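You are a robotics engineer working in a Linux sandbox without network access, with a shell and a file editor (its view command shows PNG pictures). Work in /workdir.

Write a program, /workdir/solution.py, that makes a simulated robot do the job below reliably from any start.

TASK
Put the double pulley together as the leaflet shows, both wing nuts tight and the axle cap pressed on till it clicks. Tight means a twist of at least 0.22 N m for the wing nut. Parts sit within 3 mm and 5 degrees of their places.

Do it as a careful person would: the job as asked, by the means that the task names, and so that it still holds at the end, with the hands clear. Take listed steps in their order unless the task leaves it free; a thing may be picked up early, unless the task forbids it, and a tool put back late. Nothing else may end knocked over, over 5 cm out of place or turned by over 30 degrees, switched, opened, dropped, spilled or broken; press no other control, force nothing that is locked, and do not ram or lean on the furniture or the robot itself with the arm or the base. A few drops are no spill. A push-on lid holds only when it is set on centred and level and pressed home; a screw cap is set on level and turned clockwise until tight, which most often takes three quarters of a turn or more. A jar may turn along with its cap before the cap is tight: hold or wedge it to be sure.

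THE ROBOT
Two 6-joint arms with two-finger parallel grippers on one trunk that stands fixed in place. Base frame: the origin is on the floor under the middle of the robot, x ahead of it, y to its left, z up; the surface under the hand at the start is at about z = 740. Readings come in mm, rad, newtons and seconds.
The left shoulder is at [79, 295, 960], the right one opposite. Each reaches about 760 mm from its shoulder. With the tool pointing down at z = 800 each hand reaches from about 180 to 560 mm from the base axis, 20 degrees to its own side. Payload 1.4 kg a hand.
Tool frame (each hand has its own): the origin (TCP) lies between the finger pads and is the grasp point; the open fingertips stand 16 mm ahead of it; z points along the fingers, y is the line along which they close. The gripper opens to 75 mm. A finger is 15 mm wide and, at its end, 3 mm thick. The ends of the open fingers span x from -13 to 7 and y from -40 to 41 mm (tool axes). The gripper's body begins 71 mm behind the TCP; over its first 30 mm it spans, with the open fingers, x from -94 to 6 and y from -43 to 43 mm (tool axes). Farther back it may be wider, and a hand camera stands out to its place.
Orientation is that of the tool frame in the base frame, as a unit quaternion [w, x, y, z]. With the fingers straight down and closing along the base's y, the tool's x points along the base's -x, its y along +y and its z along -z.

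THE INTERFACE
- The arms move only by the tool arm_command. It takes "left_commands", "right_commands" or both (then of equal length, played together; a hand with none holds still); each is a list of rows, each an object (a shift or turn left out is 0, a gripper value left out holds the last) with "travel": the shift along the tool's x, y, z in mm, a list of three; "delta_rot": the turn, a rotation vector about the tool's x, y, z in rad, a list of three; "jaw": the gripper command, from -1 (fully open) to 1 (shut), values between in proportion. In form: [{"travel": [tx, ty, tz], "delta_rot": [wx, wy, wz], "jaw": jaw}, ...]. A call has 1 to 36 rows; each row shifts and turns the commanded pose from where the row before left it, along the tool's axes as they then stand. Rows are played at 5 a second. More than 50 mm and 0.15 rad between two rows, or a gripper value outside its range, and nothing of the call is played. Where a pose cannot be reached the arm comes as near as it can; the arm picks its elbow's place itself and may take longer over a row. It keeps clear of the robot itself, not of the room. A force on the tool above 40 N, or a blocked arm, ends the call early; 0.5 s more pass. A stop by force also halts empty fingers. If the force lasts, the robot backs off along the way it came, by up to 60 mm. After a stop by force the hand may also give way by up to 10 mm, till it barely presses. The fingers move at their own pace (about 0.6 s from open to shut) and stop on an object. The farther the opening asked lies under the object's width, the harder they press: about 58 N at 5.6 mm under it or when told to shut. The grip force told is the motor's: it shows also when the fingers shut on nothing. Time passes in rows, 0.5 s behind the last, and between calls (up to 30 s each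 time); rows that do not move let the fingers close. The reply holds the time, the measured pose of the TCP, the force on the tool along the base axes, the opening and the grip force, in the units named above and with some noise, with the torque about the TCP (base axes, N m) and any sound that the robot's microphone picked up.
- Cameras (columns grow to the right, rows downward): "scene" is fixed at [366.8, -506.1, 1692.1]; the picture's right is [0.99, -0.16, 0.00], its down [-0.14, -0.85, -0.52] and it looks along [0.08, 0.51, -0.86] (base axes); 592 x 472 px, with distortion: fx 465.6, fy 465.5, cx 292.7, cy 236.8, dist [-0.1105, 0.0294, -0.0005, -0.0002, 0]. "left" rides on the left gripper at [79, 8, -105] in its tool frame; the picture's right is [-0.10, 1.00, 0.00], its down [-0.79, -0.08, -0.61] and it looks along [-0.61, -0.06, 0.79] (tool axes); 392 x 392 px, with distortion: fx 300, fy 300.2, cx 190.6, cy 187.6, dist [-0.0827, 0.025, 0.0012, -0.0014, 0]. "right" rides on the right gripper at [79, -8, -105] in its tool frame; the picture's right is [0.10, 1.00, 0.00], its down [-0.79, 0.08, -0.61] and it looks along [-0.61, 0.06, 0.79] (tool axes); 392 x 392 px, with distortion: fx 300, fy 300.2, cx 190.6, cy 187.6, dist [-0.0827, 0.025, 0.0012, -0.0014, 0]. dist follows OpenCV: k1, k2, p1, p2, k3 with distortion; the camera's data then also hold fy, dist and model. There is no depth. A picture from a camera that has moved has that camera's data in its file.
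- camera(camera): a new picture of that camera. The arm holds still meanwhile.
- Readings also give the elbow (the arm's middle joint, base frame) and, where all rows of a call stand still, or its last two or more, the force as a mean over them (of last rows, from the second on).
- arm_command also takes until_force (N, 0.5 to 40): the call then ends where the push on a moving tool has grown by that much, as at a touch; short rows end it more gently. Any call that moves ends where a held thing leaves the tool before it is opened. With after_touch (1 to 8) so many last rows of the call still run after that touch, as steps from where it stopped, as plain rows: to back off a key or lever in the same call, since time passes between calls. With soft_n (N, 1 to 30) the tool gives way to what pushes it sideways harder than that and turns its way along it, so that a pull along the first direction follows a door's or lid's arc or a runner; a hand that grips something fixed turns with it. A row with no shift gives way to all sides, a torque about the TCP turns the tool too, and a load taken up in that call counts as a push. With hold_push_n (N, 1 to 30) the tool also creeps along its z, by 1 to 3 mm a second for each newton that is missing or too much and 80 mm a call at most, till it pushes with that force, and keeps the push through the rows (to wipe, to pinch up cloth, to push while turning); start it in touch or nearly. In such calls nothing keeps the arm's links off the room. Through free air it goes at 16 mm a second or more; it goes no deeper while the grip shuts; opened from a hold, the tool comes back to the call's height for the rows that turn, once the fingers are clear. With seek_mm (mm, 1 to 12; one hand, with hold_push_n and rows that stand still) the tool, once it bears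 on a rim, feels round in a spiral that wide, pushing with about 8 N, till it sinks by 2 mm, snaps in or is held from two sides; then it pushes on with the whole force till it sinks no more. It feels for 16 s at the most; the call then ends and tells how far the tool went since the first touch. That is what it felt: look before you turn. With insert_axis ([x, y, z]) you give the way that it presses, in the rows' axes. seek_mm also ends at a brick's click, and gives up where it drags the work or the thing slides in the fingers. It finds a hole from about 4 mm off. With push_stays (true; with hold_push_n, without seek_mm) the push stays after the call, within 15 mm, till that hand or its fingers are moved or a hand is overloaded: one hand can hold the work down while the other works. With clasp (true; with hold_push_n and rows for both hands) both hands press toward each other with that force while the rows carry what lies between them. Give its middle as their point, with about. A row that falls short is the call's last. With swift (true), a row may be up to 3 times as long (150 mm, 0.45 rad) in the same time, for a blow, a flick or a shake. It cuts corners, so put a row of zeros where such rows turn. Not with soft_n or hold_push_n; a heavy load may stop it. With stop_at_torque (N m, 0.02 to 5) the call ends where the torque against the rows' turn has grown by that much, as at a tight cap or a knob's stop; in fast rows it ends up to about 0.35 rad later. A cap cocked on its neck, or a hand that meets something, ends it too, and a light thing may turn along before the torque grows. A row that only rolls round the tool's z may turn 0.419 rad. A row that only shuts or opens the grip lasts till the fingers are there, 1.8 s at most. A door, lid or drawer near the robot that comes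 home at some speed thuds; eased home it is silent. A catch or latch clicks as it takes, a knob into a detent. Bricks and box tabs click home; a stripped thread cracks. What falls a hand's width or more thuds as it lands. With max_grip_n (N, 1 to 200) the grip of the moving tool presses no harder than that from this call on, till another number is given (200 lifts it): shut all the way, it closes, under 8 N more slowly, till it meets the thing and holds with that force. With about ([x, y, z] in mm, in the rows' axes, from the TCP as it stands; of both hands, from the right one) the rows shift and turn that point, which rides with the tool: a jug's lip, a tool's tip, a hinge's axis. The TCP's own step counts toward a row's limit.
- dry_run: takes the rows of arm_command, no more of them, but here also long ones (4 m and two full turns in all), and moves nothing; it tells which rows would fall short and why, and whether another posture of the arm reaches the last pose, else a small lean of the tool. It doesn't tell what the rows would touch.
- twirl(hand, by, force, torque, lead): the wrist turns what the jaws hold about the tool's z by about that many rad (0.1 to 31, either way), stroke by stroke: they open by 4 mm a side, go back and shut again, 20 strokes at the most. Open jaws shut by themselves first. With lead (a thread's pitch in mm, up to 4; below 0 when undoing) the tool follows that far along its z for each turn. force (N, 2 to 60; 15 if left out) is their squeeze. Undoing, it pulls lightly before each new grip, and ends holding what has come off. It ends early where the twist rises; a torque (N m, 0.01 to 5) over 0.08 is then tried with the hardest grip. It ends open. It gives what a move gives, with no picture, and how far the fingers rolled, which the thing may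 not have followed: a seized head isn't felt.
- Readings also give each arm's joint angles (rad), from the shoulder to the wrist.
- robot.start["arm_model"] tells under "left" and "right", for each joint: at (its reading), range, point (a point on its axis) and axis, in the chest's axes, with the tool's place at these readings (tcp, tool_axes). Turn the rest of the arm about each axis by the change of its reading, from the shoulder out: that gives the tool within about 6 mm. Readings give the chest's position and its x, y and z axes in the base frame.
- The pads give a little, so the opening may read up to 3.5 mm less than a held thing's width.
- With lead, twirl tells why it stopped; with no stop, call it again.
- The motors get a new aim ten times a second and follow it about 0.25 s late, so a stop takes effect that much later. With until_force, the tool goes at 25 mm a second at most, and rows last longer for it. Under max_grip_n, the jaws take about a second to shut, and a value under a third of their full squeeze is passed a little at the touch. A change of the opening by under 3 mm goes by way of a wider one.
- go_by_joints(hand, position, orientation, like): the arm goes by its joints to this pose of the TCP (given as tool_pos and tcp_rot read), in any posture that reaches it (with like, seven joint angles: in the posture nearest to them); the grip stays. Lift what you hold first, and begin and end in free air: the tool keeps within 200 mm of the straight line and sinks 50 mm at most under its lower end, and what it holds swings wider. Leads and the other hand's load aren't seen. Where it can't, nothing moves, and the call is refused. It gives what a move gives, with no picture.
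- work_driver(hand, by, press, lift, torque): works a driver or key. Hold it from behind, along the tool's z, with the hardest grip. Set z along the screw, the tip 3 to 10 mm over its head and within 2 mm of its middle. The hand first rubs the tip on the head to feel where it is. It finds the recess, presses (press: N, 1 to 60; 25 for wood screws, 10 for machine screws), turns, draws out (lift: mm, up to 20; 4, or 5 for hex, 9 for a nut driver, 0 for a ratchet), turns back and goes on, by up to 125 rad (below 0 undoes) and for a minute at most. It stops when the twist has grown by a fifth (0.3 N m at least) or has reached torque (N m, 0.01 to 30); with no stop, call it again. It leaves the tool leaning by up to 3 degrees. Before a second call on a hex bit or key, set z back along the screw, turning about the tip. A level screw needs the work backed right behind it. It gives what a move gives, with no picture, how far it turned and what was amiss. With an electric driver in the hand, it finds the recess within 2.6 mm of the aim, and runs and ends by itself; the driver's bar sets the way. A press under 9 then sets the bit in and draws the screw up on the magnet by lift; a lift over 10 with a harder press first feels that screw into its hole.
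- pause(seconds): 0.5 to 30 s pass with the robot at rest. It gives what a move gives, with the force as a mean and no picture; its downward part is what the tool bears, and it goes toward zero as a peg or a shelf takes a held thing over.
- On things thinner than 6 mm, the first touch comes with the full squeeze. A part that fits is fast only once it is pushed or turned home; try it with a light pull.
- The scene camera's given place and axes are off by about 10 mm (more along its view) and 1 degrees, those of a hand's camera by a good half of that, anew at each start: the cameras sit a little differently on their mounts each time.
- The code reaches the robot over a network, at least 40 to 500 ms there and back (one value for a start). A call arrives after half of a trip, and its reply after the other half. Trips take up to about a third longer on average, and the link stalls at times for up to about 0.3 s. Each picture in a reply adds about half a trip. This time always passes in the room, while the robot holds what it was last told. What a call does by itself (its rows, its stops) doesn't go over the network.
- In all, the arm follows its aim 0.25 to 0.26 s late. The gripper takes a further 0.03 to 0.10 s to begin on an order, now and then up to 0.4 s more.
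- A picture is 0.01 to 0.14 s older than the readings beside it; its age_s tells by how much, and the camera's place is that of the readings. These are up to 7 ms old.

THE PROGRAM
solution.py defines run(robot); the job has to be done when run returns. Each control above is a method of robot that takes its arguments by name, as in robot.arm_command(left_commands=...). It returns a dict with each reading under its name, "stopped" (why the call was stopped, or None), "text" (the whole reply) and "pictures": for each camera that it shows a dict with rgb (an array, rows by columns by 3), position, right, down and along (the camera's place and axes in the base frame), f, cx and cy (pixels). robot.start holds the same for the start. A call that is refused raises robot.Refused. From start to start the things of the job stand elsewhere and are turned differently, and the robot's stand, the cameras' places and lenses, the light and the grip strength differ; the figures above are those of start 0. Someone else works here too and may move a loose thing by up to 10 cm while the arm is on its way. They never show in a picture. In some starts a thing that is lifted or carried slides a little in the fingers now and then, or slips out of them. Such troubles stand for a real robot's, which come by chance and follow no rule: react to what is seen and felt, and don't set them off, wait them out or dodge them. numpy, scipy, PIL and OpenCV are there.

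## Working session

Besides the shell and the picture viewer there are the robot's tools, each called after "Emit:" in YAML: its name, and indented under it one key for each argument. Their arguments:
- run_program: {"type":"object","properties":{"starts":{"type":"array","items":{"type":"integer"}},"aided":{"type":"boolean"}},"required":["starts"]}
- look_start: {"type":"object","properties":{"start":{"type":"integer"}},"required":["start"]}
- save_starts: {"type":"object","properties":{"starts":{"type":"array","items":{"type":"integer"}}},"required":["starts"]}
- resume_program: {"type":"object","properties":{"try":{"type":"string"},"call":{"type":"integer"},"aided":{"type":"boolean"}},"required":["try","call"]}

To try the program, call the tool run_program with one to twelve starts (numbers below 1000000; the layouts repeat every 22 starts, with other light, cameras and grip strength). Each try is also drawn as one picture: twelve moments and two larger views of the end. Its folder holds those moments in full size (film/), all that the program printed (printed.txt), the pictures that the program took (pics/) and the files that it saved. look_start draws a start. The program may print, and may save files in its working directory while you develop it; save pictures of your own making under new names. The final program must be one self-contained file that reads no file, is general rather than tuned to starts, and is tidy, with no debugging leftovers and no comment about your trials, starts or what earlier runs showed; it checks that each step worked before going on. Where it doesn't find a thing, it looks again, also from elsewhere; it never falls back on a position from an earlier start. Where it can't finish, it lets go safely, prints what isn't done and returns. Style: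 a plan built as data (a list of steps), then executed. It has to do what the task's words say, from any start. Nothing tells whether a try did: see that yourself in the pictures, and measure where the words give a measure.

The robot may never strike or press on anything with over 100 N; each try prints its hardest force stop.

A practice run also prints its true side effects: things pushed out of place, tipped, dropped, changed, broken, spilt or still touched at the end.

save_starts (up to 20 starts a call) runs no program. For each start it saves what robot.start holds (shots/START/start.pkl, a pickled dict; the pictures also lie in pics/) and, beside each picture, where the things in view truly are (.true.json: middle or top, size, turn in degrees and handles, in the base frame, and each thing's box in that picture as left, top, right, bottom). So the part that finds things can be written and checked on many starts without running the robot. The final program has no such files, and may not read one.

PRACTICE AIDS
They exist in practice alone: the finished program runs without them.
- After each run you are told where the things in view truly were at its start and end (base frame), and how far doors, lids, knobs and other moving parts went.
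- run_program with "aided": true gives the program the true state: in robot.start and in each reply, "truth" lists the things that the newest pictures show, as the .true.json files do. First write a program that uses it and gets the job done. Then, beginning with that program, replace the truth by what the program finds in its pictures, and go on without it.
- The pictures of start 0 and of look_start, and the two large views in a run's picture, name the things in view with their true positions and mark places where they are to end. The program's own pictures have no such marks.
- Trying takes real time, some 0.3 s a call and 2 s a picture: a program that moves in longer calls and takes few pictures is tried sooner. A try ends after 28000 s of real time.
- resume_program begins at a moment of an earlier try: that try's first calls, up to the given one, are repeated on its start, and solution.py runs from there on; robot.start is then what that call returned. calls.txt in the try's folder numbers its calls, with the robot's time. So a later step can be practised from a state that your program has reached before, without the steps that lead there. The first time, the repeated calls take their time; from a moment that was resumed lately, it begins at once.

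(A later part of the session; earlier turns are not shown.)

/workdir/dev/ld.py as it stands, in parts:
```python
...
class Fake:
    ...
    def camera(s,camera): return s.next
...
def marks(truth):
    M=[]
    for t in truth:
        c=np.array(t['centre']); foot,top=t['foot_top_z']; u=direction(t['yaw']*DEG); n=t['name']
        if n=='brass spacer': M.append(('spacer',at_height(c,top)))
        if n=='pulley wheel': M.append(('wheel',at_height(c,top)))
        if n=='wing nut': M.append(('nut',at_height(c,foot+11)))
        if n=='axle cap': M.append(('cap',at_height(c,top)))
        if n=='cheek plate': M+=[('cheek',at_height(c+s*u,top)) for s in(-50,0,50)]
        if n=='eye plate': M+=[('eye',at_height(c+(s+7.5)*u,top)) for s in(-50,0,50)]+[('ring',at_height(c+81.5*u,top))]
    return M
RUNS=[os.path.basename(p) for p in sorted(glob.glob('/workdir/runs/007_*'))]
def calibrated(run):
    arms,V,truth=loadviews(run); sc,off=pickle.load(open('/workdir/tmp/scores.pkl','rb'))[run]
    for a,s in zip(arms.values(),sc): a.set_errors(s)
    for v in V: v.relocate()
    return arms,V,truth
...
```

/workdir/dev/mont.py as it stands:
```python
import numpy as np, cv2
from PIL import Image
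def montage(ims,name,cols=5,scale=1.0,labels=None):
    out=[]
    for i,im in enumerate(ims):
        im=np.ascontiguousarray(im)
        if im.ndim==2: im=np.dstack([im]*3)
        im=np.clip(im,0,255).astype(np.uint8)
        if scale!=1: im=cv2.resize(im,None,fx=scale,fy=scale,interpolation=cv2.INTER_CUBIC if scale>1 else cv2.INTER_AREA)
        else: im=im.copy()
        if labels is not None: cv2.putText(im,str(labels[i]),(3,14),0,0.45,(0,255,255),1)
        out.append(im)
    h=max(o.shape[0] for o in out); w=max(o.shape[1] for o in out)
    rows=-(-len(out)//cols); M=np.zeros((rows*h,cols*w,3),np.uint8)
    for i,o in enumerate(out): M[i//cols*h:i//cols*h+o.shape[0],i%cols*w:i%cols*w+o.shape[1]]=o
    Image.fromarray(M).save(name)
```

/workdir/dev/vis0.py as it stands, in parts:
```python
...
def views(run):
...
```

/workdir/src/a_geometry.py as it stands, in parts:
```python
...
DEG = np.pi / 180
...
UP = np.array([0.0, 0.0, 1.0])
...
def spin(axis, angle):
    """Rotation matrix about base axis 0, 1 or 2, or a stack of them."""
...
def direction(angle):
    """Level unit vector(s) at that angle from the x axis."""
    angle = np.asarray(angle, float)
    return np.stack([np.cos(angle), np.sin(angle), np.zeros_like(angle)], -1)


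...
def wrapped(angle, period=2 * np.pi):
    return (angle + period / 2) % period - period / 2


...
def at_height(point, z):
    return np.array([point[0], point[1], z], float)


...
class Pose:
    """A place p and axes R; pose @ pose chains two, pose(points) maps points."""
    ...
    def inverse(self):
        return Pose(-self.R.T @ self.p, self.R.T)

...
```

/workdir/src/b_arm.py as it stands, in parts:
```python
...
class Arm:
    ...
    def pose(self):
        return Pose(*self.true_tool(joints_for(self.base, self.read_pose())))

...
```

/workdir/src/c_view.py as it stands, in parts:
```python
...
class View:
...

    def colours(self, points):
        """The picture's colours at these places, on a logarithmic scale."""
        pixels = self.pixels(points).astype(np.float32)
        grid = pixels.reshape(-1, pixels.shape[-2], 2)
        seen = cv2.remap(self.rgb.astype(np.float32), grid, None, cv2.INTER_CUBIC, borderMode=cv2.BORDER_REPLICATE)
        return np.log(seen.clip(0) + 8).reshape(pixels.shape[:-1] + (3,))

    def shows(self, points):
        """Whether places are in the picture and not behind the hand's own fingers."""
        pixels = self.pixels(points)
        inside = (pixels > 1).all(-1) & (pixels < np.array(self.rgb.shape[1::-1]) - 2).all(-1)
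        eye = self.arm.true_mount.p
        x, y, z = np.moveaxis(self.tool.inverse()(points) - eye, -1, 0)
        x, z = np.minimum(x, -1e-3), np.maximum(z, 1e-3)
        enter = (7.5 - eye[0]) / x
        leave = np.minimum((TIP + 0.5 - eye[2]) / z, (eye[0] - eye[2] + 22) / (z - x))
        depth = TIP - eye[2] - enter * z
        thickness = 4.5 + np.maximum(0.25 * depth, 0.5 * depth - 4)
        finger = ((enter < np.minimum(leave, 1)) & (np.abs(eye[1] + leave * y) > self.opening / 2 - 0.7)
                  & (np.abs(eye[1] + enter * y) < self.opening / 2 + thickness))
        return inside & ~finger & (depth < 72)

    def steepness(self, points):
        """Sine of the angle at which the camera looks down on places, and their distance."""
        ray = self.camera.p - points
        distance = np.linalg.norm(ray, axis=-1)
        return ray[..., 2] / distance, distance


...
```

View /workdir/tmp/a.png

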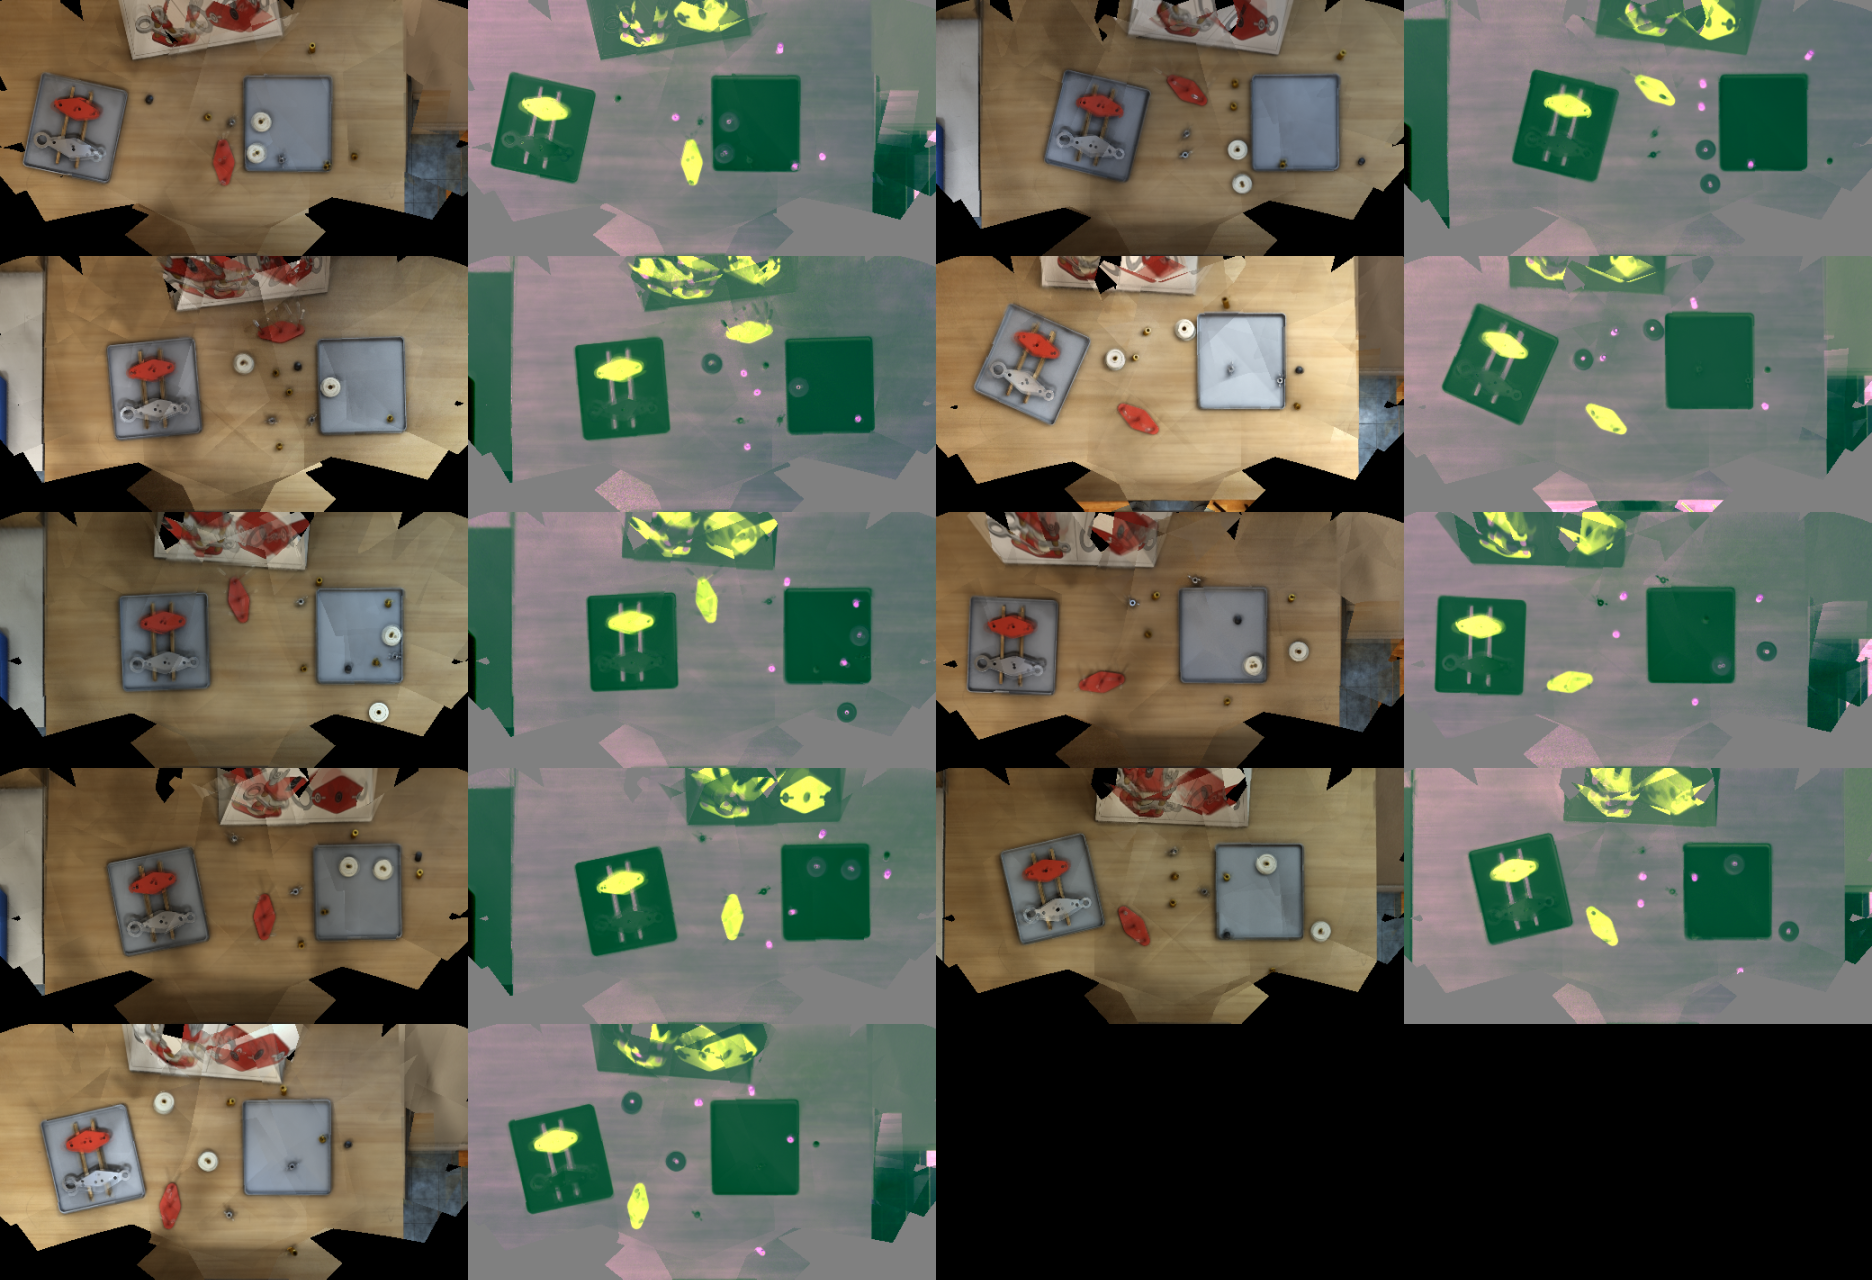

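```bash
cd /workdir; python3 - <<'E'
s=open('src/c_view.py').read()
a=s.index('    def colours(self, points):'); b=s.index('    def shows')
s=s[:a]+'''    def sample(self, points):
        pixels = self.pixels(points).astype(np.float32)
        seen = cv2.remap(self.rgb.astype(np.float32), pixels.reshape(-1, pixels.shape[-2], 2), None,
                         cv2.INTER_CUBIC, borderMode=cv2.BORDER_REPLICATE)
        return seen.clip(0).reshape(pixels.shape[:-1] + (3,))

    def colours(self, points):
        """The picture's colours at these places, on a logarithmic scale."""
        return np.log(self.sample(points) + 8)

'''+s[b:]
open('src/c_view.py','w').write(s)
E
cat > src/cc_shapes.py <<'E'


# --------------------------------------------------------------------------- the parts' shapes

TABLE, TRAY_FLOOR, RAILS = 740.0, 744.0, 758.0
BORE, POST, POST_SPACING = 4.3, 4.0, 50.0        # radii of the holes and the posts
POST_TOP = {-1: 52.0, 0: 47.0, 1: 52.0}


class Solid:
    """An upright prism over the hull of circles (x, radius) on the x axis, or such a hole."""

    def __init__(self, circles, bottom, top, hole=False):
        self.circles, self.bottom, self.top, self.hole = np.array(circles, float), bottom, top, hole
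        x, radius = self.circles.T
        ways = direction(np.linspace(0, 2 * np.pi, 361))
        outermost = np.argmax(ways[:, :1] * x + radius, 1)
        rim = ways * radius[outermost, None] + np.outer(x[outermost], [1, 0, 0])
        along = np.r_[0, np.cumsum(np.linalg.norm(np.diff(rim, axis=0), axis=1))]
        stops = np.linspace(0, along[-1], int(4 * np.sqrt(along[-1])), endpoint=False)
        self.points = np.array([np.interp(stops, along, column) for column in rim.T]).T
        self.normals = direction(np.interp(stops, along, np.linspace(0, 2 * np.pi, 361)))

    def moved(self, x, z):
        return Solid(self.circles + [x, 0], self.bottom + z, self.top + z, self.hole)

    def edges(self, eye):
        """Points and level normals of the outline that is seen from the eye."""
        if self.hole:
            return self.points + self.top * UP, self.normals
        facing = np.sum(self.normals * (eye - self.points), 1) > 0
        points = [self.points + self.top * UP, self.points[facing] + self.bottom * UP]
        normals = [self.normals, self.normals[facing]]
        heights = np.arange(self.bottom + 2, self.top - 1, 2.0)
        for index in np.flatnonzero(facing != np.roll(facing, 1)):
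            points.append(self.points[index] + np.outer(heights, UP))
            normals.append(np.tile(self.normals[index], (len(heights), 1)))
        return np.concatenate(points), np.concatenate(normals)

    def hides(self, points, eye):
        hidden = np.zeros(len(points), bool)
        for z in [] if self.hole else np.linspace(self.bottom, self.top, 2 + int(self.top - self.bottom) // 4):
            crossing = points + (eye - points) * (z - points[:, 2:]) / (eye[2] - points[:, 2:])
            outside = crossing @ self.normals.T - np.sum(self.points * self.normals, 1)
            hidden |= (z >= points[:, 2]) & (outside.max(1) < -0.3)
        return hidden


def disc(radius, bottom, top, x=0.0, hole=False):
    return Solid([(x, radius)], bottom, top, hole)


PLATE = Solid([(-POST_SPACING, 14), (0, 29.5), (POST_SPACING, 14)], 0, 4)
PLATE_HOLES = [disc(BORE, 0, 4, post * POST_SPACING, hole=True) for post in (-1, 0, 1)]
SHAPES = {
    "frame": [PLATE] + [disc(POST, 4, top - 0.6, post * POST_SPACING) for post, top in POST_TOP.items()],
    "cheek plate": [PLATE, *PLATE_HOLES],
    "eye plate": [PLATE, *PLATE_HOLES, disc(14, 0, 4, 74), disc(7.3, 0, 4, 74, hole=True),
                  disc(21, 0, 4, -82), disc(13, 0, 4, -82, hole=True)],
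    "spacer": [disc(8, 0, 14), disc(BORE, 0, 14, hole=True)],
    "wheel": [disc(26, 0, 13), disc(BORE, 0, 13, hole=True)],
    "wing nut": [disc(7.5, 0, 11), disc(4, 0, 11, hole=True),
                 Solid([(-17, 1.7), (-10, 1.7)], 10, 19), Solid([(10, 1.7), (17, 1.7)], 10, 19)],
    "cap": [disc(9, 0, 12)],
}


def visible_edges(view, solids, pose, covers):
    """The edges of solids at a pose that a view shows; covers are other (solids, pose) in the way."""
    eye = pose.inverse()(view.camera.p)
    edges = [solid.edges(eye) for solid in solids]
    points = pose(np.concatenate([points for points, _ in edges]))
    normals = np.concatenate([normals for _, normals in edges]) @ pose.R.T
    seen = view.shows(points)
    for others, other_pose in [(solids, pose), *covers]:
        to_other = other_pose.inverse()
        for solid in others:
            seen[seen] = ~solid.hides(to_other(points[seen]), to_other(view.camera.p))
    return points[seen], normals[seen]


def edge_strength(view, points, normals, offsets):
    """How much of an edge the picture has at each offset across each edge point, from 0 to 1."""
    colours = view.sample(points[:, None] + normals[:, None] * offsets[:, None])
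    blur = 0.3 / (offsets[1] - offsets[0])
    slope = np.linalg.norm(ndimage.gaussian_filter1d(colours, blur, axis=1, order=1), axis=-1) * blur
    slope /= ndimage.gaussian_filter1d(colours.mean(-1), 5 * blur, axis=1) + 25
    return slope / (ndimage.maximum_filter1d(slope, int(12 * blur), axis=1) + 0.04)


def fit_outline(views, solids, pose, reach=4.0, turn=0.0, rise=0.0, covers=()):
    """Slides, turns and raises a shape till its edges lie on those of the views.

    Returns the pose and the mean strength of the edges there.
    """
    size = max(np.abs(solid.points).max() for solid in solids)
    middle = pose(UP * max(solid.top for solid in solids) / 2)
    ray = (views[0].camera.p - middle) / (views[0].camera.p - middle)[2]
    step, span = 0.1, 1.5 * reach + size * turn + 3
    offsets = np.arange(-span, span, step)
    strengths, effects = [np.zeros((1, len(offsets)))], [np.zeros((1, 4))]
    for view in views:
        points, normals = visible_edges(view, solids, pose, covers)
        if len(points):
            strengths.append(edge_strength(view, points, normals, offsets))
            sight = (view.camera.p - points) / (view.camera.p - points)[:, 2:]
            effects.append(np.c_[normals[:, :2], np.cross(points - pose.p, normals)[:, 2] / size,
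                                 np.sum(normals * (ray - sight), 1)])
    strengths, effects = np.concatenate(strengths), np.concatenate(effects)
    limits, best = np.array([reach, reach, turn * size, rise]), np.zeros(4)
    rows = np.arange(len(effects))
    for pitch, extent in (([0.5, 0.5, 0.6, 1.5], limits), ([0.2, 0.2, 0.2, 0.5], [0.6, 0.6, 0.6, 1.5]),
                          ([0.05, 0.05, 0.07, 0.2], [0.2, 0.2, 0.21, 0.6])):
        ranges = [np.arange(-round(e / p), round(e / p) + 1) * p * (limit > 0) for p, e, limit in zip(pitch, extent, limits)]
        trials = best + np.stack(np.meshgrid(*map(np.unique, ranges)), -1).reshape(-1, 4)
        scores = np.concatenate([
            strengths[rows, np.rint((part @ effects.T + span) / step).astype(int).clip(0, len(offsets) - 1)].mean(1)
            for part in np.array_split(trials, len(trials) // 2000 + 1)])
        best = trials[np.argmax(scores)]
    return Pose(pose.p + at_height(best, 0) + best[3] * ray, spin(2, best[2] / size) @ pose.R), scores.max()
E
sed -i '/^TABLE, TRAY_FLOOR/d; /^BORE = 4.3/d' src/d_find.py
cat >> dev/ld.py <<'E'
def overlay(v,solids,pose,covers=(),k=3,pad=14,col=(0,255,0)):
    P,N=visible_edges(v,solids,pose,covers); uv=v.pixels(P); lo=np.maximum(uv.min(0)-pad,0).astype(int); hi=np.minimum(uv.max(0)+pad,392).astype(int)
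    im=cv2.resize(v.rgb[lo[1]:hi[1],lo[0]:hi[0]],None,fx=k,fy=k,interpolation=cv2.INTER_CUBIC)
    for u in (uv-lo+.5)*k-.5: cv2.circle(im,(int(u[0]*16),int(u[1]*16)),14,col,-1,cv2.LINE_AA,4)
    return im
KIND={'pulley frame':'frame','brass spacer':'spacer','pulley wheel':'wheel','axle cap':'cap','wing nut':'wing nut','eye plate':'eye plate','cheek plate':'cheek plate'}
def truepose(t):
    p=Pose(at_height(t['centre'],t['foot_top_z'][0]),spin(2,t['yaw']*DEG))
    return p@Pose([7.5,0,0]) if t['name']=='eye plate' else p
E
cat > /tmp/t.py <<'E'
exec(open('/workdir/dev/ld.py').read())
import time
ims=[]
for run in RUNS[:8]:
    arms,V,truth=calibrated(run); t=[t for t in truth if t['name']=='pulley frame'][0]; P=truepose(t)
    W=[v for v in V if v.shows(P([[x,y,z] for x in(-64,0,64) for y in(-20,20) for z in(0,52)])).all()]; W.sort(key=lambda v:v.steepness(P.p)[1])
    for v in W[:1]:
        t0=time.time(); F,sc=fit_outline([v],SHAPES['frame'],P,5,4*DEG,3); print(run,F.p-P.p,np.degrees(wrapped(F.yaw-P.yaw)),sc,time.time()-t0)
        ims.append(overlay(v,SHAPES['frame'],F,k=3))
montage(ims,'tmp/a.png',cols=3)
E
python3 /tmp/t.py
```

```text
007_start10 [-0.44  2.78 -0.1 ] 1.253345176848681 0.4771750948856069 0.17906427383422852
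007_start11 [-3.03 -4.39 -0.5 ] -1.0653434003213724 0.3974769344803293 0.1816551685333252
007_start13 [-2.99  0.68 -1.6 ] 0.8325792960494837 0.41787682668030285 0.10844206809997559
007_start3 [-0.74 -1.07  1.8 ] 0.4118134152502863 0.5104694567360591 0.11440062522888184
```

View /workdir/tmp/a.png

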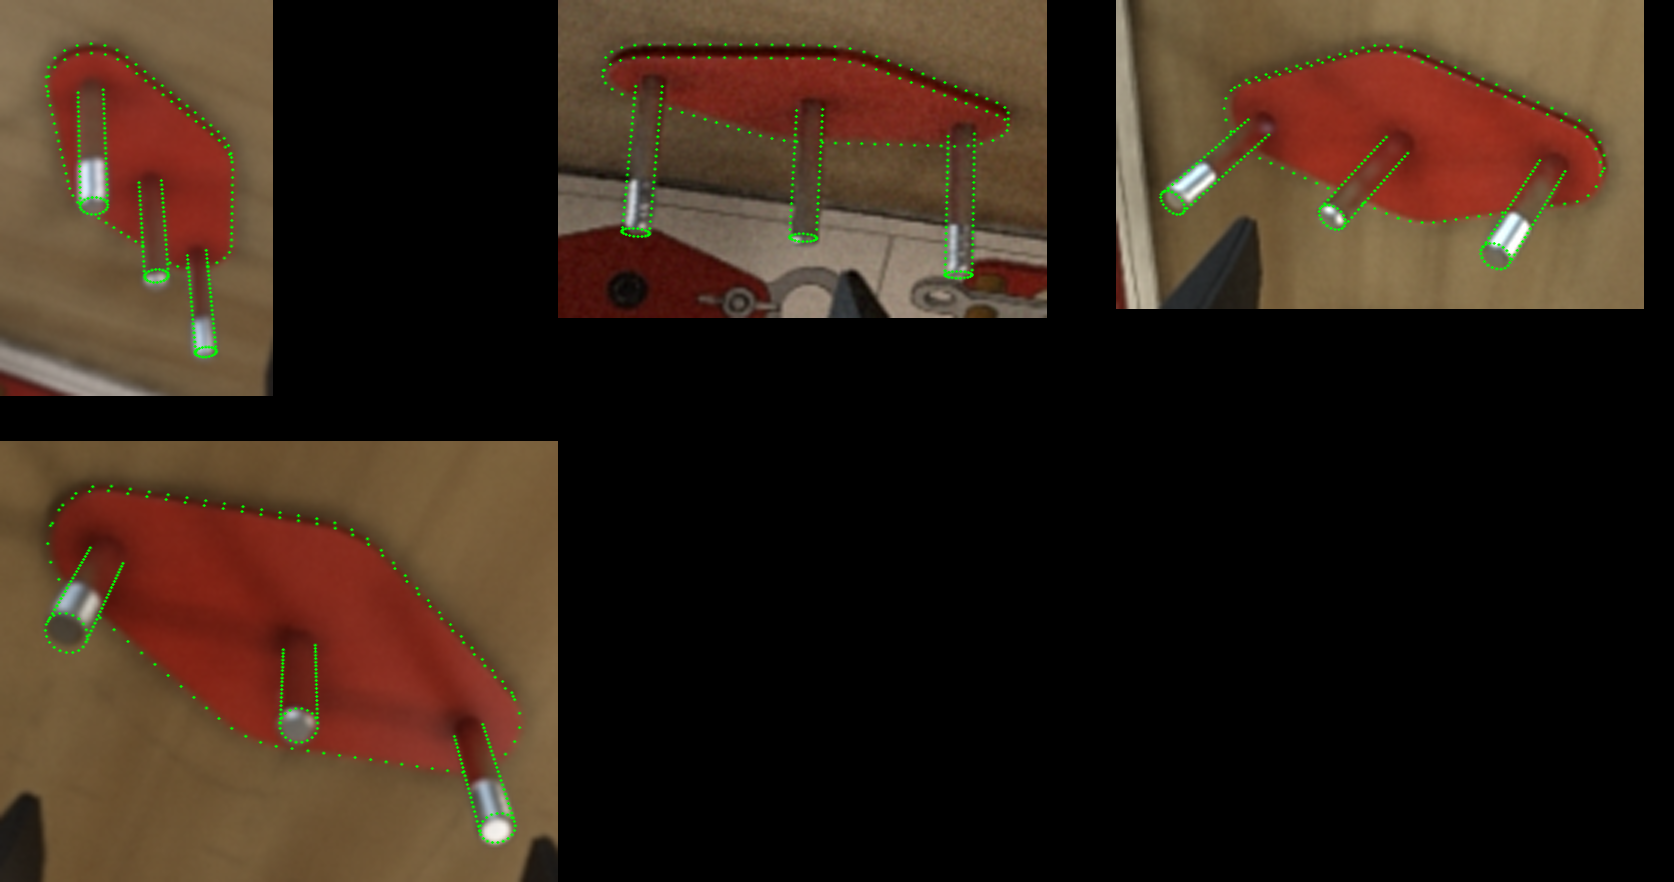

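```bash
cd /workdir && ls -la . src dev tmp runs && cat src/a_geometry.py src/b_arm.py
```

```text
.:
total 52
drwxr-xr-x  9 agent agent  4096 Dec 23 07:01 .
drwxr-xr-x 22 root  root   4096 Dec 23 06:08 ..
drwxr-xr-x  2 agent agent  4096 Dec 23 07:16 dev
drwxr-xr-x  2 agent agent  4096 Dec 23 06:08 pics
drwxr-xr-x 20 agent agent  4096 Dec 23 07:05 runs
drwxr-xr-x 42 agent agent  4096 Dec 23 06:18 shots
-rw-r--r--  1 agent agent 15897 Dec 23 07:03 solution.py
drwxr-xr-x  2 agent agent  4096 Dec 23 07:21 src
drwxr-xr-x  3 agent agent  4096 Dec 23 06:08 start0
drwxr-xr-x  2 agent agent  4096 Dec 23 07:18 tmp

dev:
total 124
drwxr-xr-x 2 agent agent 4096 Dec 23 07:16 .
drwxr-xr-x 9 agent agent 4096 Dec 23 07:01 ..
-rw-r--r-- 1 agent agent 2771 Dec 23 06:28 base0.py
-rw-r--r-- 1 agent agent 1385 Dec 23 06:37 c1.py
-rw-r--r-- 1 agent agent 3453 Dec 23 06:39 c2.py
-rw-r--r-- 1 agent agent 1148 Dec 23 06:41 c3.py
-rw-r--r-- 1 agent agent 1535 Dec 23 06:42 c4.py
-rw-r--r-- 1 agent agent 3250 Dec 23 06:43 c5.py
-rw-r--r-- 1 agent agent  585 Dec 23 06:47 c6.py
-rw-r--r-- 1 agent agent 1920 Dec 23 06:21 e1.py
-rw-r--r-- 1 agent agent 1476 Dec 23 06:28 e2.py
-rw-r--r-- 1 agent agent 1370 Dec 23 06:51 e3.py
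-rw-r--r-- 1 agent agent  770 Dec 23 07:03 e4.py
-rw-r--r-- 1 agent agent 1777 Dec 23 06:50 f1.py
-rw-r--r-- 1 agent agent 1915 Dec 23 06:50 f2.py
-rw-r--r-- 1 agent agent  632 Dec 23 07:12 g1.py
-rw-r--r-- 1 agent agent 1111 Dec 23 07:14 g2.py
-rw-r--r-- 1 agent agent  914 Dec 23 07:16 g3.py
-rw-r--r-- 1 agent agent 1597 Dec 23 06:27 k1.py
-rw-r--r-- 1 agent agent  834 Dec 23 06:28 k2.py
-rw-r--r-- 1 agent agent 1410 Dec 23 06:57 lay.py
-rw-r--r-- 1 agent agent 2827 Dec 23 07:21 ld.py
-rw-r--r-- 1 agent agent  795 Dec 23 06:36 mont.py
-rw-r--r-- 1 agent agent  417 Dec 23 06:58 t1.py
-rw-r--r-- 1 agent agent 1077 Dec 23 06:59 t2.py
-rw-r--r-- 1 agent agent 1012 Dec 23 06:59 t3.py
-rw-r--r-- 1 agent agent  983 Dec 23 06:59 t4.py
-rw-r--r-- 1 agent agent 3183 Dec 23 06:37 vis0.py
-rw-r--r-- 1 agent agent  641 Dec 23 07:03 wrap.py
-rw-r--r-- 1 agent agent  537 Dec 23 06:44 z1.py
-rw-r--r-- 1 agent agent 1195 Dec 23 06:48 z2.py

runs:
total 80
drwxr-xr-x 20 agent agent 4096 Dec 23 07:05 .
drwxr-xr-x  9 agent agent 4096 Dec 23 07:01 ..
drwxr-xr-x  3 agent agent 4096 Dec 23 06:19 003_start4
drwxr-xr-x  4 agent agent 4096 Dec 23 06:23 004_start0
drwxr-xr-x  4 agent agent 4096 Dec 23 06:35 005_start1
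drwxr-xr-x  4 agent agent 4096 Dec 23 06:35 005_start16
drwxr-xr-x  4 agent agent 4096 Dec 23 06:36 005_start8
drwxr-xr-x  4 agent agent 4096 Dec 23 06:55 006_start1
drwxr-xr-x  4 agent agent 4096 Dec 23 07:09 007_start0
drwxr-xr-x  4 agent agent 4096 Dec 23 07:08 007_start10
drwxr-xr-x  4 agent agent 4096 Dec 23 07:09 007_start11
drwxr-xr-x  4 agent agent 4096 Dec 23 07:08 007_start12
drwxr-xr-x  4 agent agent 4096 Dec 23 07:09 007_start13
drwxr-xr-x  4 agent agent 4096 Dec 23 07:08 007_start2
drwxr-xr-x  4 agent agent 4096 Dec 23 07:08 007_start3
drwxr-xr-x  4 agent agent 4096 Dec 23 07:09 007_start4
drwxr-xr-x  4 agent agent 4096 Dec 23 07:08 007_start5
drwxr-xr-x  4 agent agent 4096 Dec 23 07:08 007_start6
drwxr-xr-x  4 agent agent 4096 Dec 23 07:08 007_start7
drwxr-xr-x  4 agent agent 4096 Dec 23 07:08 007_start9

src:
total 48
drwxr-xr-x 2 agent agent 4096 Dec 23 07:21 .
drwxr-xr-x 9 agent agent 4096 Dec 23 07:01 ..
-rw-r--r-- 1 agent agent 3187 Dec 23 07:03 a_geometry.py
-rw-r--r-- 1 agent agent 9805 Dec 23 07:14 b_arm.py
-rw-r--r-- 1 agent agent 3723 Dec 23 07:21 c_view.py
-rw-r--r-- 1 agent agent 6553 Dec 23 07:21 cc_shapes.py
-rw-r--r-- 1 agent agent 3067 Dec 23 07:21 d_find.py
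-rw-r--r-- 1 agent agent 4378 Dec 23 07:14 e_calibrate.py

tmp:
total 200316
drwxr-xr-x 2 agent agent     4096 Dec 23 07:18 .
drwxr-xr-x 9 agent agent     4096 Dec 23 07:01 ..
-rw-r--r-- 1 agent agent   566027 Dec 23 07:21 a.png
-rw-r--r-- 1 agent agent  1178730 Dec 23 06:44 b.png
-rw-r--r-- 1 agent agent 50154315 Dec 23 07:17 bores.pkl
-rw-r--r-- 1 agent agent 45851402 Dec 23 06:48 cal_005_start1.pkl
-rw-r--r-- 1 agent agent 45848279 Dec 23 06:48 cal_005_start16.pkl
-rw-r--r-- 1 agent agent 45851340 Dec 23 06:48 cal_005_start8.pkl
-rw-r--r-- 1 agent agent  2846250 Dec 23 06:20 h.png
-rw-r--r-- 1 agent agent  1279854 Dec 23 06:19 leaf.png
-rw-r--r-- 1 agent agent  2368949 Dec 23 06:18 m0.png
-rw-r--r-- 1 agent agent  2407093 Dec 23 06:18 m1.png
-rw-r--r-- 1 agent agent  2394423 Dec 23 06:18 m2.png
-rw-r--r-- 1 agent agent  2282876 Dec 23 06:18 m3.png
-rw-r--r-- 1 agent agent   681498 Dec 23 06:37 obs_005_start1.pkl
-rw-r--r-- 1 agent agent   680319 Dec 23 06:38 obs_005_start16.pkl
-rw-r--r-- 1 agent agent   678358 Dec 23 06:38 obs_005_start8.pkl
-rw-r--r-- 1 agent agent     5370 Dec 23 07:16 scores.pkl
-rw-r--r-- 1 agent agent     1421 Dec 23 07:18 wood.pkl
"""Puts the double pulley together as its leaflet shows.

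Both hands first survey the table. The survey finds the parts and also calibrates each
arm and its camera. The frame is then set where both hands reach it, and the steps of
PLAN (at the end of the file) are carried out, each one checked before the next.

Lengths are in mm, angles in rad, forces in N; places are in the robot's base frame.
"""
from dataclasses import dataclass, field

import cv2
import numpy as np
from scipy import ndimage
from scipy.spatial.transform import Rotation

DEG = np.pi / 180


class Trouble(Exception):
    """A step did not work out."""


# --------------------------------------------------------------------------- geometry

UP = np.array([0.0, 0.0, 1.0])
FINGERS_DOWN = np.diag([-1.0, 1.0, -1.0])


def spin(axis, angle):
    """Rotation matrix about base axis 0, 1 or 2, or a stack of them."""
    angle = np.asarray(angle, float)
    i, j, k = axis, (axis + 1) % 3, (axis + 2) % 3
    matrix = np.zeros(angle.shape + (3, 3))
    matrix[..., i, i] = 1
    matrix[..., j, j] = matrix[..., k, k] = np.cos(angle)
    matrix[..., k, j] = np.sin(angle)
    matrix[..., j, k] = -np.sin(angle)
    return matrix


def rotation(vector):
    return Rotation.from_rotvec(vector).as_matrix()


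def rotation_vector(matrix):
    return Rotation.from_matrix(matrix).as_rotvec()


def direction(angle):
    """Level unit vector(s) at that angle from the x axis."""
    angle = np.asarray(angle, float)
    return np.stack([np.cos(angle), np.sin(angle), np.zeros_like(angle)], -1)


def bearing(vector):
    return np.arctan2(vector[1], vector[0])


def wrapped(angle, period=2 * np.pi):
    return (angle + period / 2) % period - period / 2


def apart(a, b):
    """Level distance between points."""
    return np.linalg.norm(np.asarray(a)[..., :2] - np.asarray(b)[..., :2], axis=-1)


def at_height(point, z):
    return np.array([point[0], point[1], z], float)


def attitude(heading, lean=0.0, toward=None):
    """Fingers down, the camera looking along heading, the fingertips leant toward a bearing."""
    toward = heading if toward is None else toward
    return spin(2, toward) @ spin(1, -lean) @ spin(2, heading - toward) @ FINGERS_DOWN


class Pose:
    """A place p and axes R; pose @ pose chains two, pose(points) maps points."""

    def __init__(self, p, R=np.eye(3)):
        self.p, self.R = np.array(p, float), np.array(R, float)

    def __matmul__(self, other):
        return Pose(self.p + self.R @ other.p, self.R @ other.R)

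    def __call__(self, points):
        return np.asarray(points, float) @ self.R.T + self.p

    def __add__(self, shift):
        return Pose(self.p + shift, self.R)

    def inverse(self):
        return Pose(-self.R.T @ self.p, self.R.T)

    @property
    def yaw(self):
        return bearing(self.R[:, 0])


def least_squares(residuals, x, rounds=1, step=1e-3):
    """Gauss-Newton steps with a numerical Jacobian."""
    for _ in range(rounds):
        now = residuals(x)
        jacobian = np.array([residuals(x + d) - now for d in np.eye(len(x)) * step]).T / step
        x = x - np.linalg.solve(jacobian.T @ jacobian, jacobian.T @ now)
    return x


# --------------------------------------------------------------------------- the arms

UPPER_ARM, FOREARM, WRIST = 264.0, np.array([-60.0, 0.0, 245.0]), 74.0
SHOULDER_OUT, HAND = 20.0, np.array([44.0, 0.0, 166.3])
JOINT_LOW = np.array([-2.4, -1.50, 0.60, -1.50, -1.45, -2.0])
JOINT_HIGH = np.array([2.4, 2.00, 3.00, 1.50, 1.45, 2.0])
TIP = 16.0                      # the fingertips' lead over the grasp point
FULL_OPENING = 75.0
OPEN_TIPS = np.array([[6.0, -39.15, 15.7], [6.0, 39.15, 15.7]])     # the corners that the camera sees
ROW_TRAVEL, ROW_TURN, ROWS_PER_CALL = 45.0, 0.14, 36

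# What calibration finds out about an arm: (usual value, spread) of each figure.
ERROR_MODEL = {
    "zero": (np.zeros(6), np.array([0.7, 1.2, 1.2, 3, 3, 3]) * DEG),
    "sag": (np.array([0.1, -0.15, 0.7, 0.2]) * DEG, np.array([0.04, 0.08, 0.4, 0.2]) * DEG),
    "shift": (np.zeros(3), np.full(3, 4.0)),
    "camera_shift": (np.zeros(3), np.full(3, 5.0)),
    "camera_turn": (np.zeros(3), np.full(3, 0.5 * DEG)),
}
ERROR_COUNT = sum(len(usual) for usual, _ in ERROR_MODEL.values())
MID_POSTURE = np.array([0.0, 0.8, 1.6, 0.74, 0.0, 0.0])


def forward(base, q):
    """Place and axes of the tool for joint angles q (one set or a stack)."""
    axes = spin(2, q[..., 0])
    place = base + axes @ [SHOULDER_OUT, 0, 0]
    for bend, link in ((q[..., 1], [0, 0, UPPER_ARM]), (q[..., 2], FOREARM),
                       (q[..., 3] - np.pi, [0, 0, -WRIST])):
        axes = axes @ spin(1, bend)
        place = place + axes @ link
    axes = axes @ spin(0, q[..., 4]) @ FINGERS_DOWN @ spin(2, q[..., 5])
    return place + axes @ HAND, axes


def wrist_angles(axes):
    """Pitch, side lean and roll of tool axes that are given in the arm's own plane."""
    pitch, side = np.arctan2(axes[0, 2], -axes[2, 2]), np.arcsin(np.clip(axes[1, 2], -1, 1))
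    rest = (spin(1, -pitch) @ spin(0, side) @ FINGERS_DOWN).T @ axes
    return pitch, side, np.arctan2(rest[1, 0], rest[0, 0])


def joints_for(base, pose):
    """Joint angles for a tool pose; the elbow comes out straight where it is too far."""
    wrist = pose.p - pose.R @ HAND - base
    swing = bearing(wrist)
    pitch, side, roll = wrist_angles(spin(2, -swing) @ pose.R)
    out = np.hypot(*wrist[:2]) - WRIST * np.sin(pitch) - SHOULDER_OUT
    up = wrist[2] + WRIST * np.cos(pitch)
    forearm = np.linalg.norm(FOREARM)
    cosine = (out ** 2 + up ** 2 - UPPER_ARM ** 2 - forearm ** 2) / (2 * UPPER_ARM * forearm)
    bend = np.arccos(np.clip(cosine, -1, 1))
    shoulder = np.arctan2(out, up) - np.arctan2(forearm * np.sin(bend), UPPER_ARM + forearm * np.cos(bend))
    elbow = bend + np.arctan2(-FOREARM[0], FOREARM[2])
    return np.array([swing, shoulder, elbow, np.pi - pitch - shoulder - elbow, side, roll])


def joint_errors(q, errors):
    """How far the links truly stand from the motors' readings: zero points and sag."""
    shoulder, elbow = q[..., 1], q[..., 1] + q[..., 2]
    pitch = np.pi - elbow - q[..., 3]
    on_elbow = 1.55 * np.sin(pitch) + 0.0186 * (FOREARM[2] * np.sin(elbow) + FOREARM[0] * np.cos(elbow)) - 4.5
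    on_shoulder = on_elbow + 0.0294 * UPPER_ARM * np.sin(shoulder) - 4.0
    total = np.broadcast_to(errors["zero"], q.shape).copy()
    total[..., 1:5] += errors["sag"] * np.stack([on_shoulder, on_elbow, np.sin(pitch), np.sin(q[..., 4])], -1)
    return total


class Arm:
    """One arm with its hand. Poses are true ones unless they are called read or aim."""

    def __init__(self, robot, name):
        self.robot, self.name = robot, name
        self.side = side = 1 if name == "left" else -1
        self.base = np.array([60.0, 300.0 * side, 960.0])
        self.mount = Pose([79.2, 7.75 * side, -104.7], Rotation.from_matrix(np.array(
            [[-0.0974 * side, 0.9952, 0], [-0.7867, -0.077 * side, -0.6125],
             [-0.6096, -0.0597 * side, 0.7905]]).T).as_matrix())
        self.set_errors(np.zeros(ERROR_COUNT))
        self.reply = robot.start
        self.reading_bias = np.zeros(3)
        self.aim = self.read_pose()

    # Calibration

    def set_errors(self, scores):
        """Takes the arm's errors as multiples of their spreads."""
        self.scores, self.errors, at = np.array(scores), {}, 0
        for key, (usual, spread) in ERROR_MODEL.items():
            self.errors[key] = usual + spread * scores[at:at + len(usual)]
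            at += len(usual)
        drift = forward(0, MID_POSTURE + self.errors["zero"])[0] - forward(0, MID_POSTURE)[0]
        self.true_base = self.base + self.errors["shift"] - drift
        self.true_mount = Pose(self.mount.p + self.errors["camera_shift"],
                               rotation(self.errors["camera_turn"]) @ self.mount.R)

    def true_tool(self, q):
        return forward(self.true_base, q + joint_errors(q, self.errors))

    def read_joints_for(self, pose):
        true = joints_for(self.true_base, pose)
        return true - joint_errors(true - joint_errors(true, self.errors), self.errors)

    def as_read(self, pose):
        return Pose(*forward(self.base, self.read_joints_for(pose)))

    def room(self, pose):
        """How far the joints stay from their working limits; below zero is out of reach."""
        q = self.read_joints_for(pose)
        return min((q - JOINT_LOW).min(), (JOINT_HIGH - q).min())

    # Readings

    def read_pose(self):
        w, x, y, z = self.reply[f"{self.name}_tcp_rot"]
        return Pose(self.reply[f"{self.name}_tool_pos"] + self.reading_bias,
                    Rotation.from_quat([x, y, z, w]).as_matrix())

    @property
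    def pose(self):
        return Pose(*self.true_tool(joints_for(self.base, self.read_pose())))

    @property
    def opening(self):
        return self.reply[f"{self.name}_width"]

    @property
    def force(self):
        return np.array(self.reply[f"{self.name}_force"])

    def bearing_of(self, point):
        return bearing(point - self.base)

    def look(self):
        picture = self.robot.camera(camera=self.name)["pictures"][self.name]
        axes = np.array([picture["right"], picture["down"], picture["along"]]).T
        tool = Pose(picture["position"], Rotation.from_matrix(axes).as_matrix()) @ self.mount.inverse()
        self.reading_bias += 0.3 * (tool.p - self.read_pose().p)
        return View(self, picture, joints_for(self.base, tool))

    # Motion

    def play(self, aims, opening=None, **options):
        """Plays one row for each aim. Tells whether all were played without a stop."""
        for first in range(0, len(aims), ROWS_PER_CALL):
            rows = []
            for aim in aims[first:first + ROWS_PER_CALL]:
                step, self.aim = self.aim.inverse() @ aim, aim
                rows.append({"travel": step.p.round(4).tolist(),
                             "delta_rot": rotation_vector(step.R).round(7).tolist()})
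                if opening is not None:
                    rows[-1]["jaw"] = float(np.clip(1 - 2 * opening / FULL_OPENING, -1, 1))
            self.reply = self.robot.arm_command(**{f"{self.name}_commands": rows}, **options)
            stopped = self.reply["stopped"]
            if stopped or "hold_push_n" in options or "out of reach" in self.reply["text"]:
                self.aim = self.read_pose()
            if stopped:
                return False
        return True

    def to_polar(self, pose):
        offset = pose.p - self.base
        swing = bearing(offset)
        return np.r_[swing, np.hypot(*offset[:2]), offset[2], wrist_angles(spin(2, -swing) @ pose.R)]

    def from_polar(self, polar):
        swing, out, up, pitch, side, roll = polar
        return Pose(self.base + out * direction(swing) + up * UP,
                    spin(2, swing) @ spin(1, -pitch) @ spin(0, side) @ FINGERS_DOWN @ spin(2, roll))

    def route(self, start, goal, travel=ROW_TRAVEL):
        """Aims that lead round the arm's base from one pose to another, easing in and out."""
        a, b = self.to_polar(start), self.to_polar(goal)
        change = np.abs(b - a)
        length = np.linalg.norm([change[0] * max(a[1], b[1]), change[1], change[2]])
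        count = int(1.35 * max(length / travel, (change[0] + np.linalg.norm(change[3:])) / ROW_TURN)) + 1
        share = np.arange(1, count + 1) / count
        aims = []
        for part in share - 0.3 * np.sin(2 * np.pi * share) / (2 * np.pi):
            polar = a + part * (b - a)
            while self.read_joints_for(self.from_polar(polar))[2] < JOINT_LOW[2] - 0.2 and polar[1] > 200:
                polar[1] -= 1
            aims.append(self.as_read(self.from_polar(polar)))
        return aims

    def go(self, *goals, travel=ROW_TRAVEL, opening=None):
        """Moves through free air by way of these poses."""
        start, aims = Pose(*self.true_tool(joints_for(self.base, self.aim))), []
        for goal in goals:
            aims += self.route(start, goal, travel)
            start = goal
        if not self.play(aims, opening):
            raise Trouble(f"the {self.name} arm was stopped: {self.reply['stopped']}")

    def steer(self, goal, travel=12.0, gain=1.0, **options):
        """Moves the aim by what the tool is short of the goal, which also takes up friction."""
        now, wanted = self.read_pose(), self.as_read(goal)
        shift, turn = gain * (wanted.p - now.p), gain * rotation_vector(wanted.R @ now.R.T)
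        count = int(max(np.linalg.norm(shift) / travel, np.linalg.norm(turn) / ROW_TURN)) + 1
        return self.play([Pose(self.aim.p + shift * share, rotation(turn * share) @ self.aim.R)
                          for share in np.arange(1, count + 1) / count], **options)

    def wait(self, rows=1, opening=None, **options):
        return self.play([self.aim] * rows, opening, **options)

    def park(self):
        self.go(self.from_polar([45 * DEG * self.side, 270, -20, 0, 0, 0]))
```

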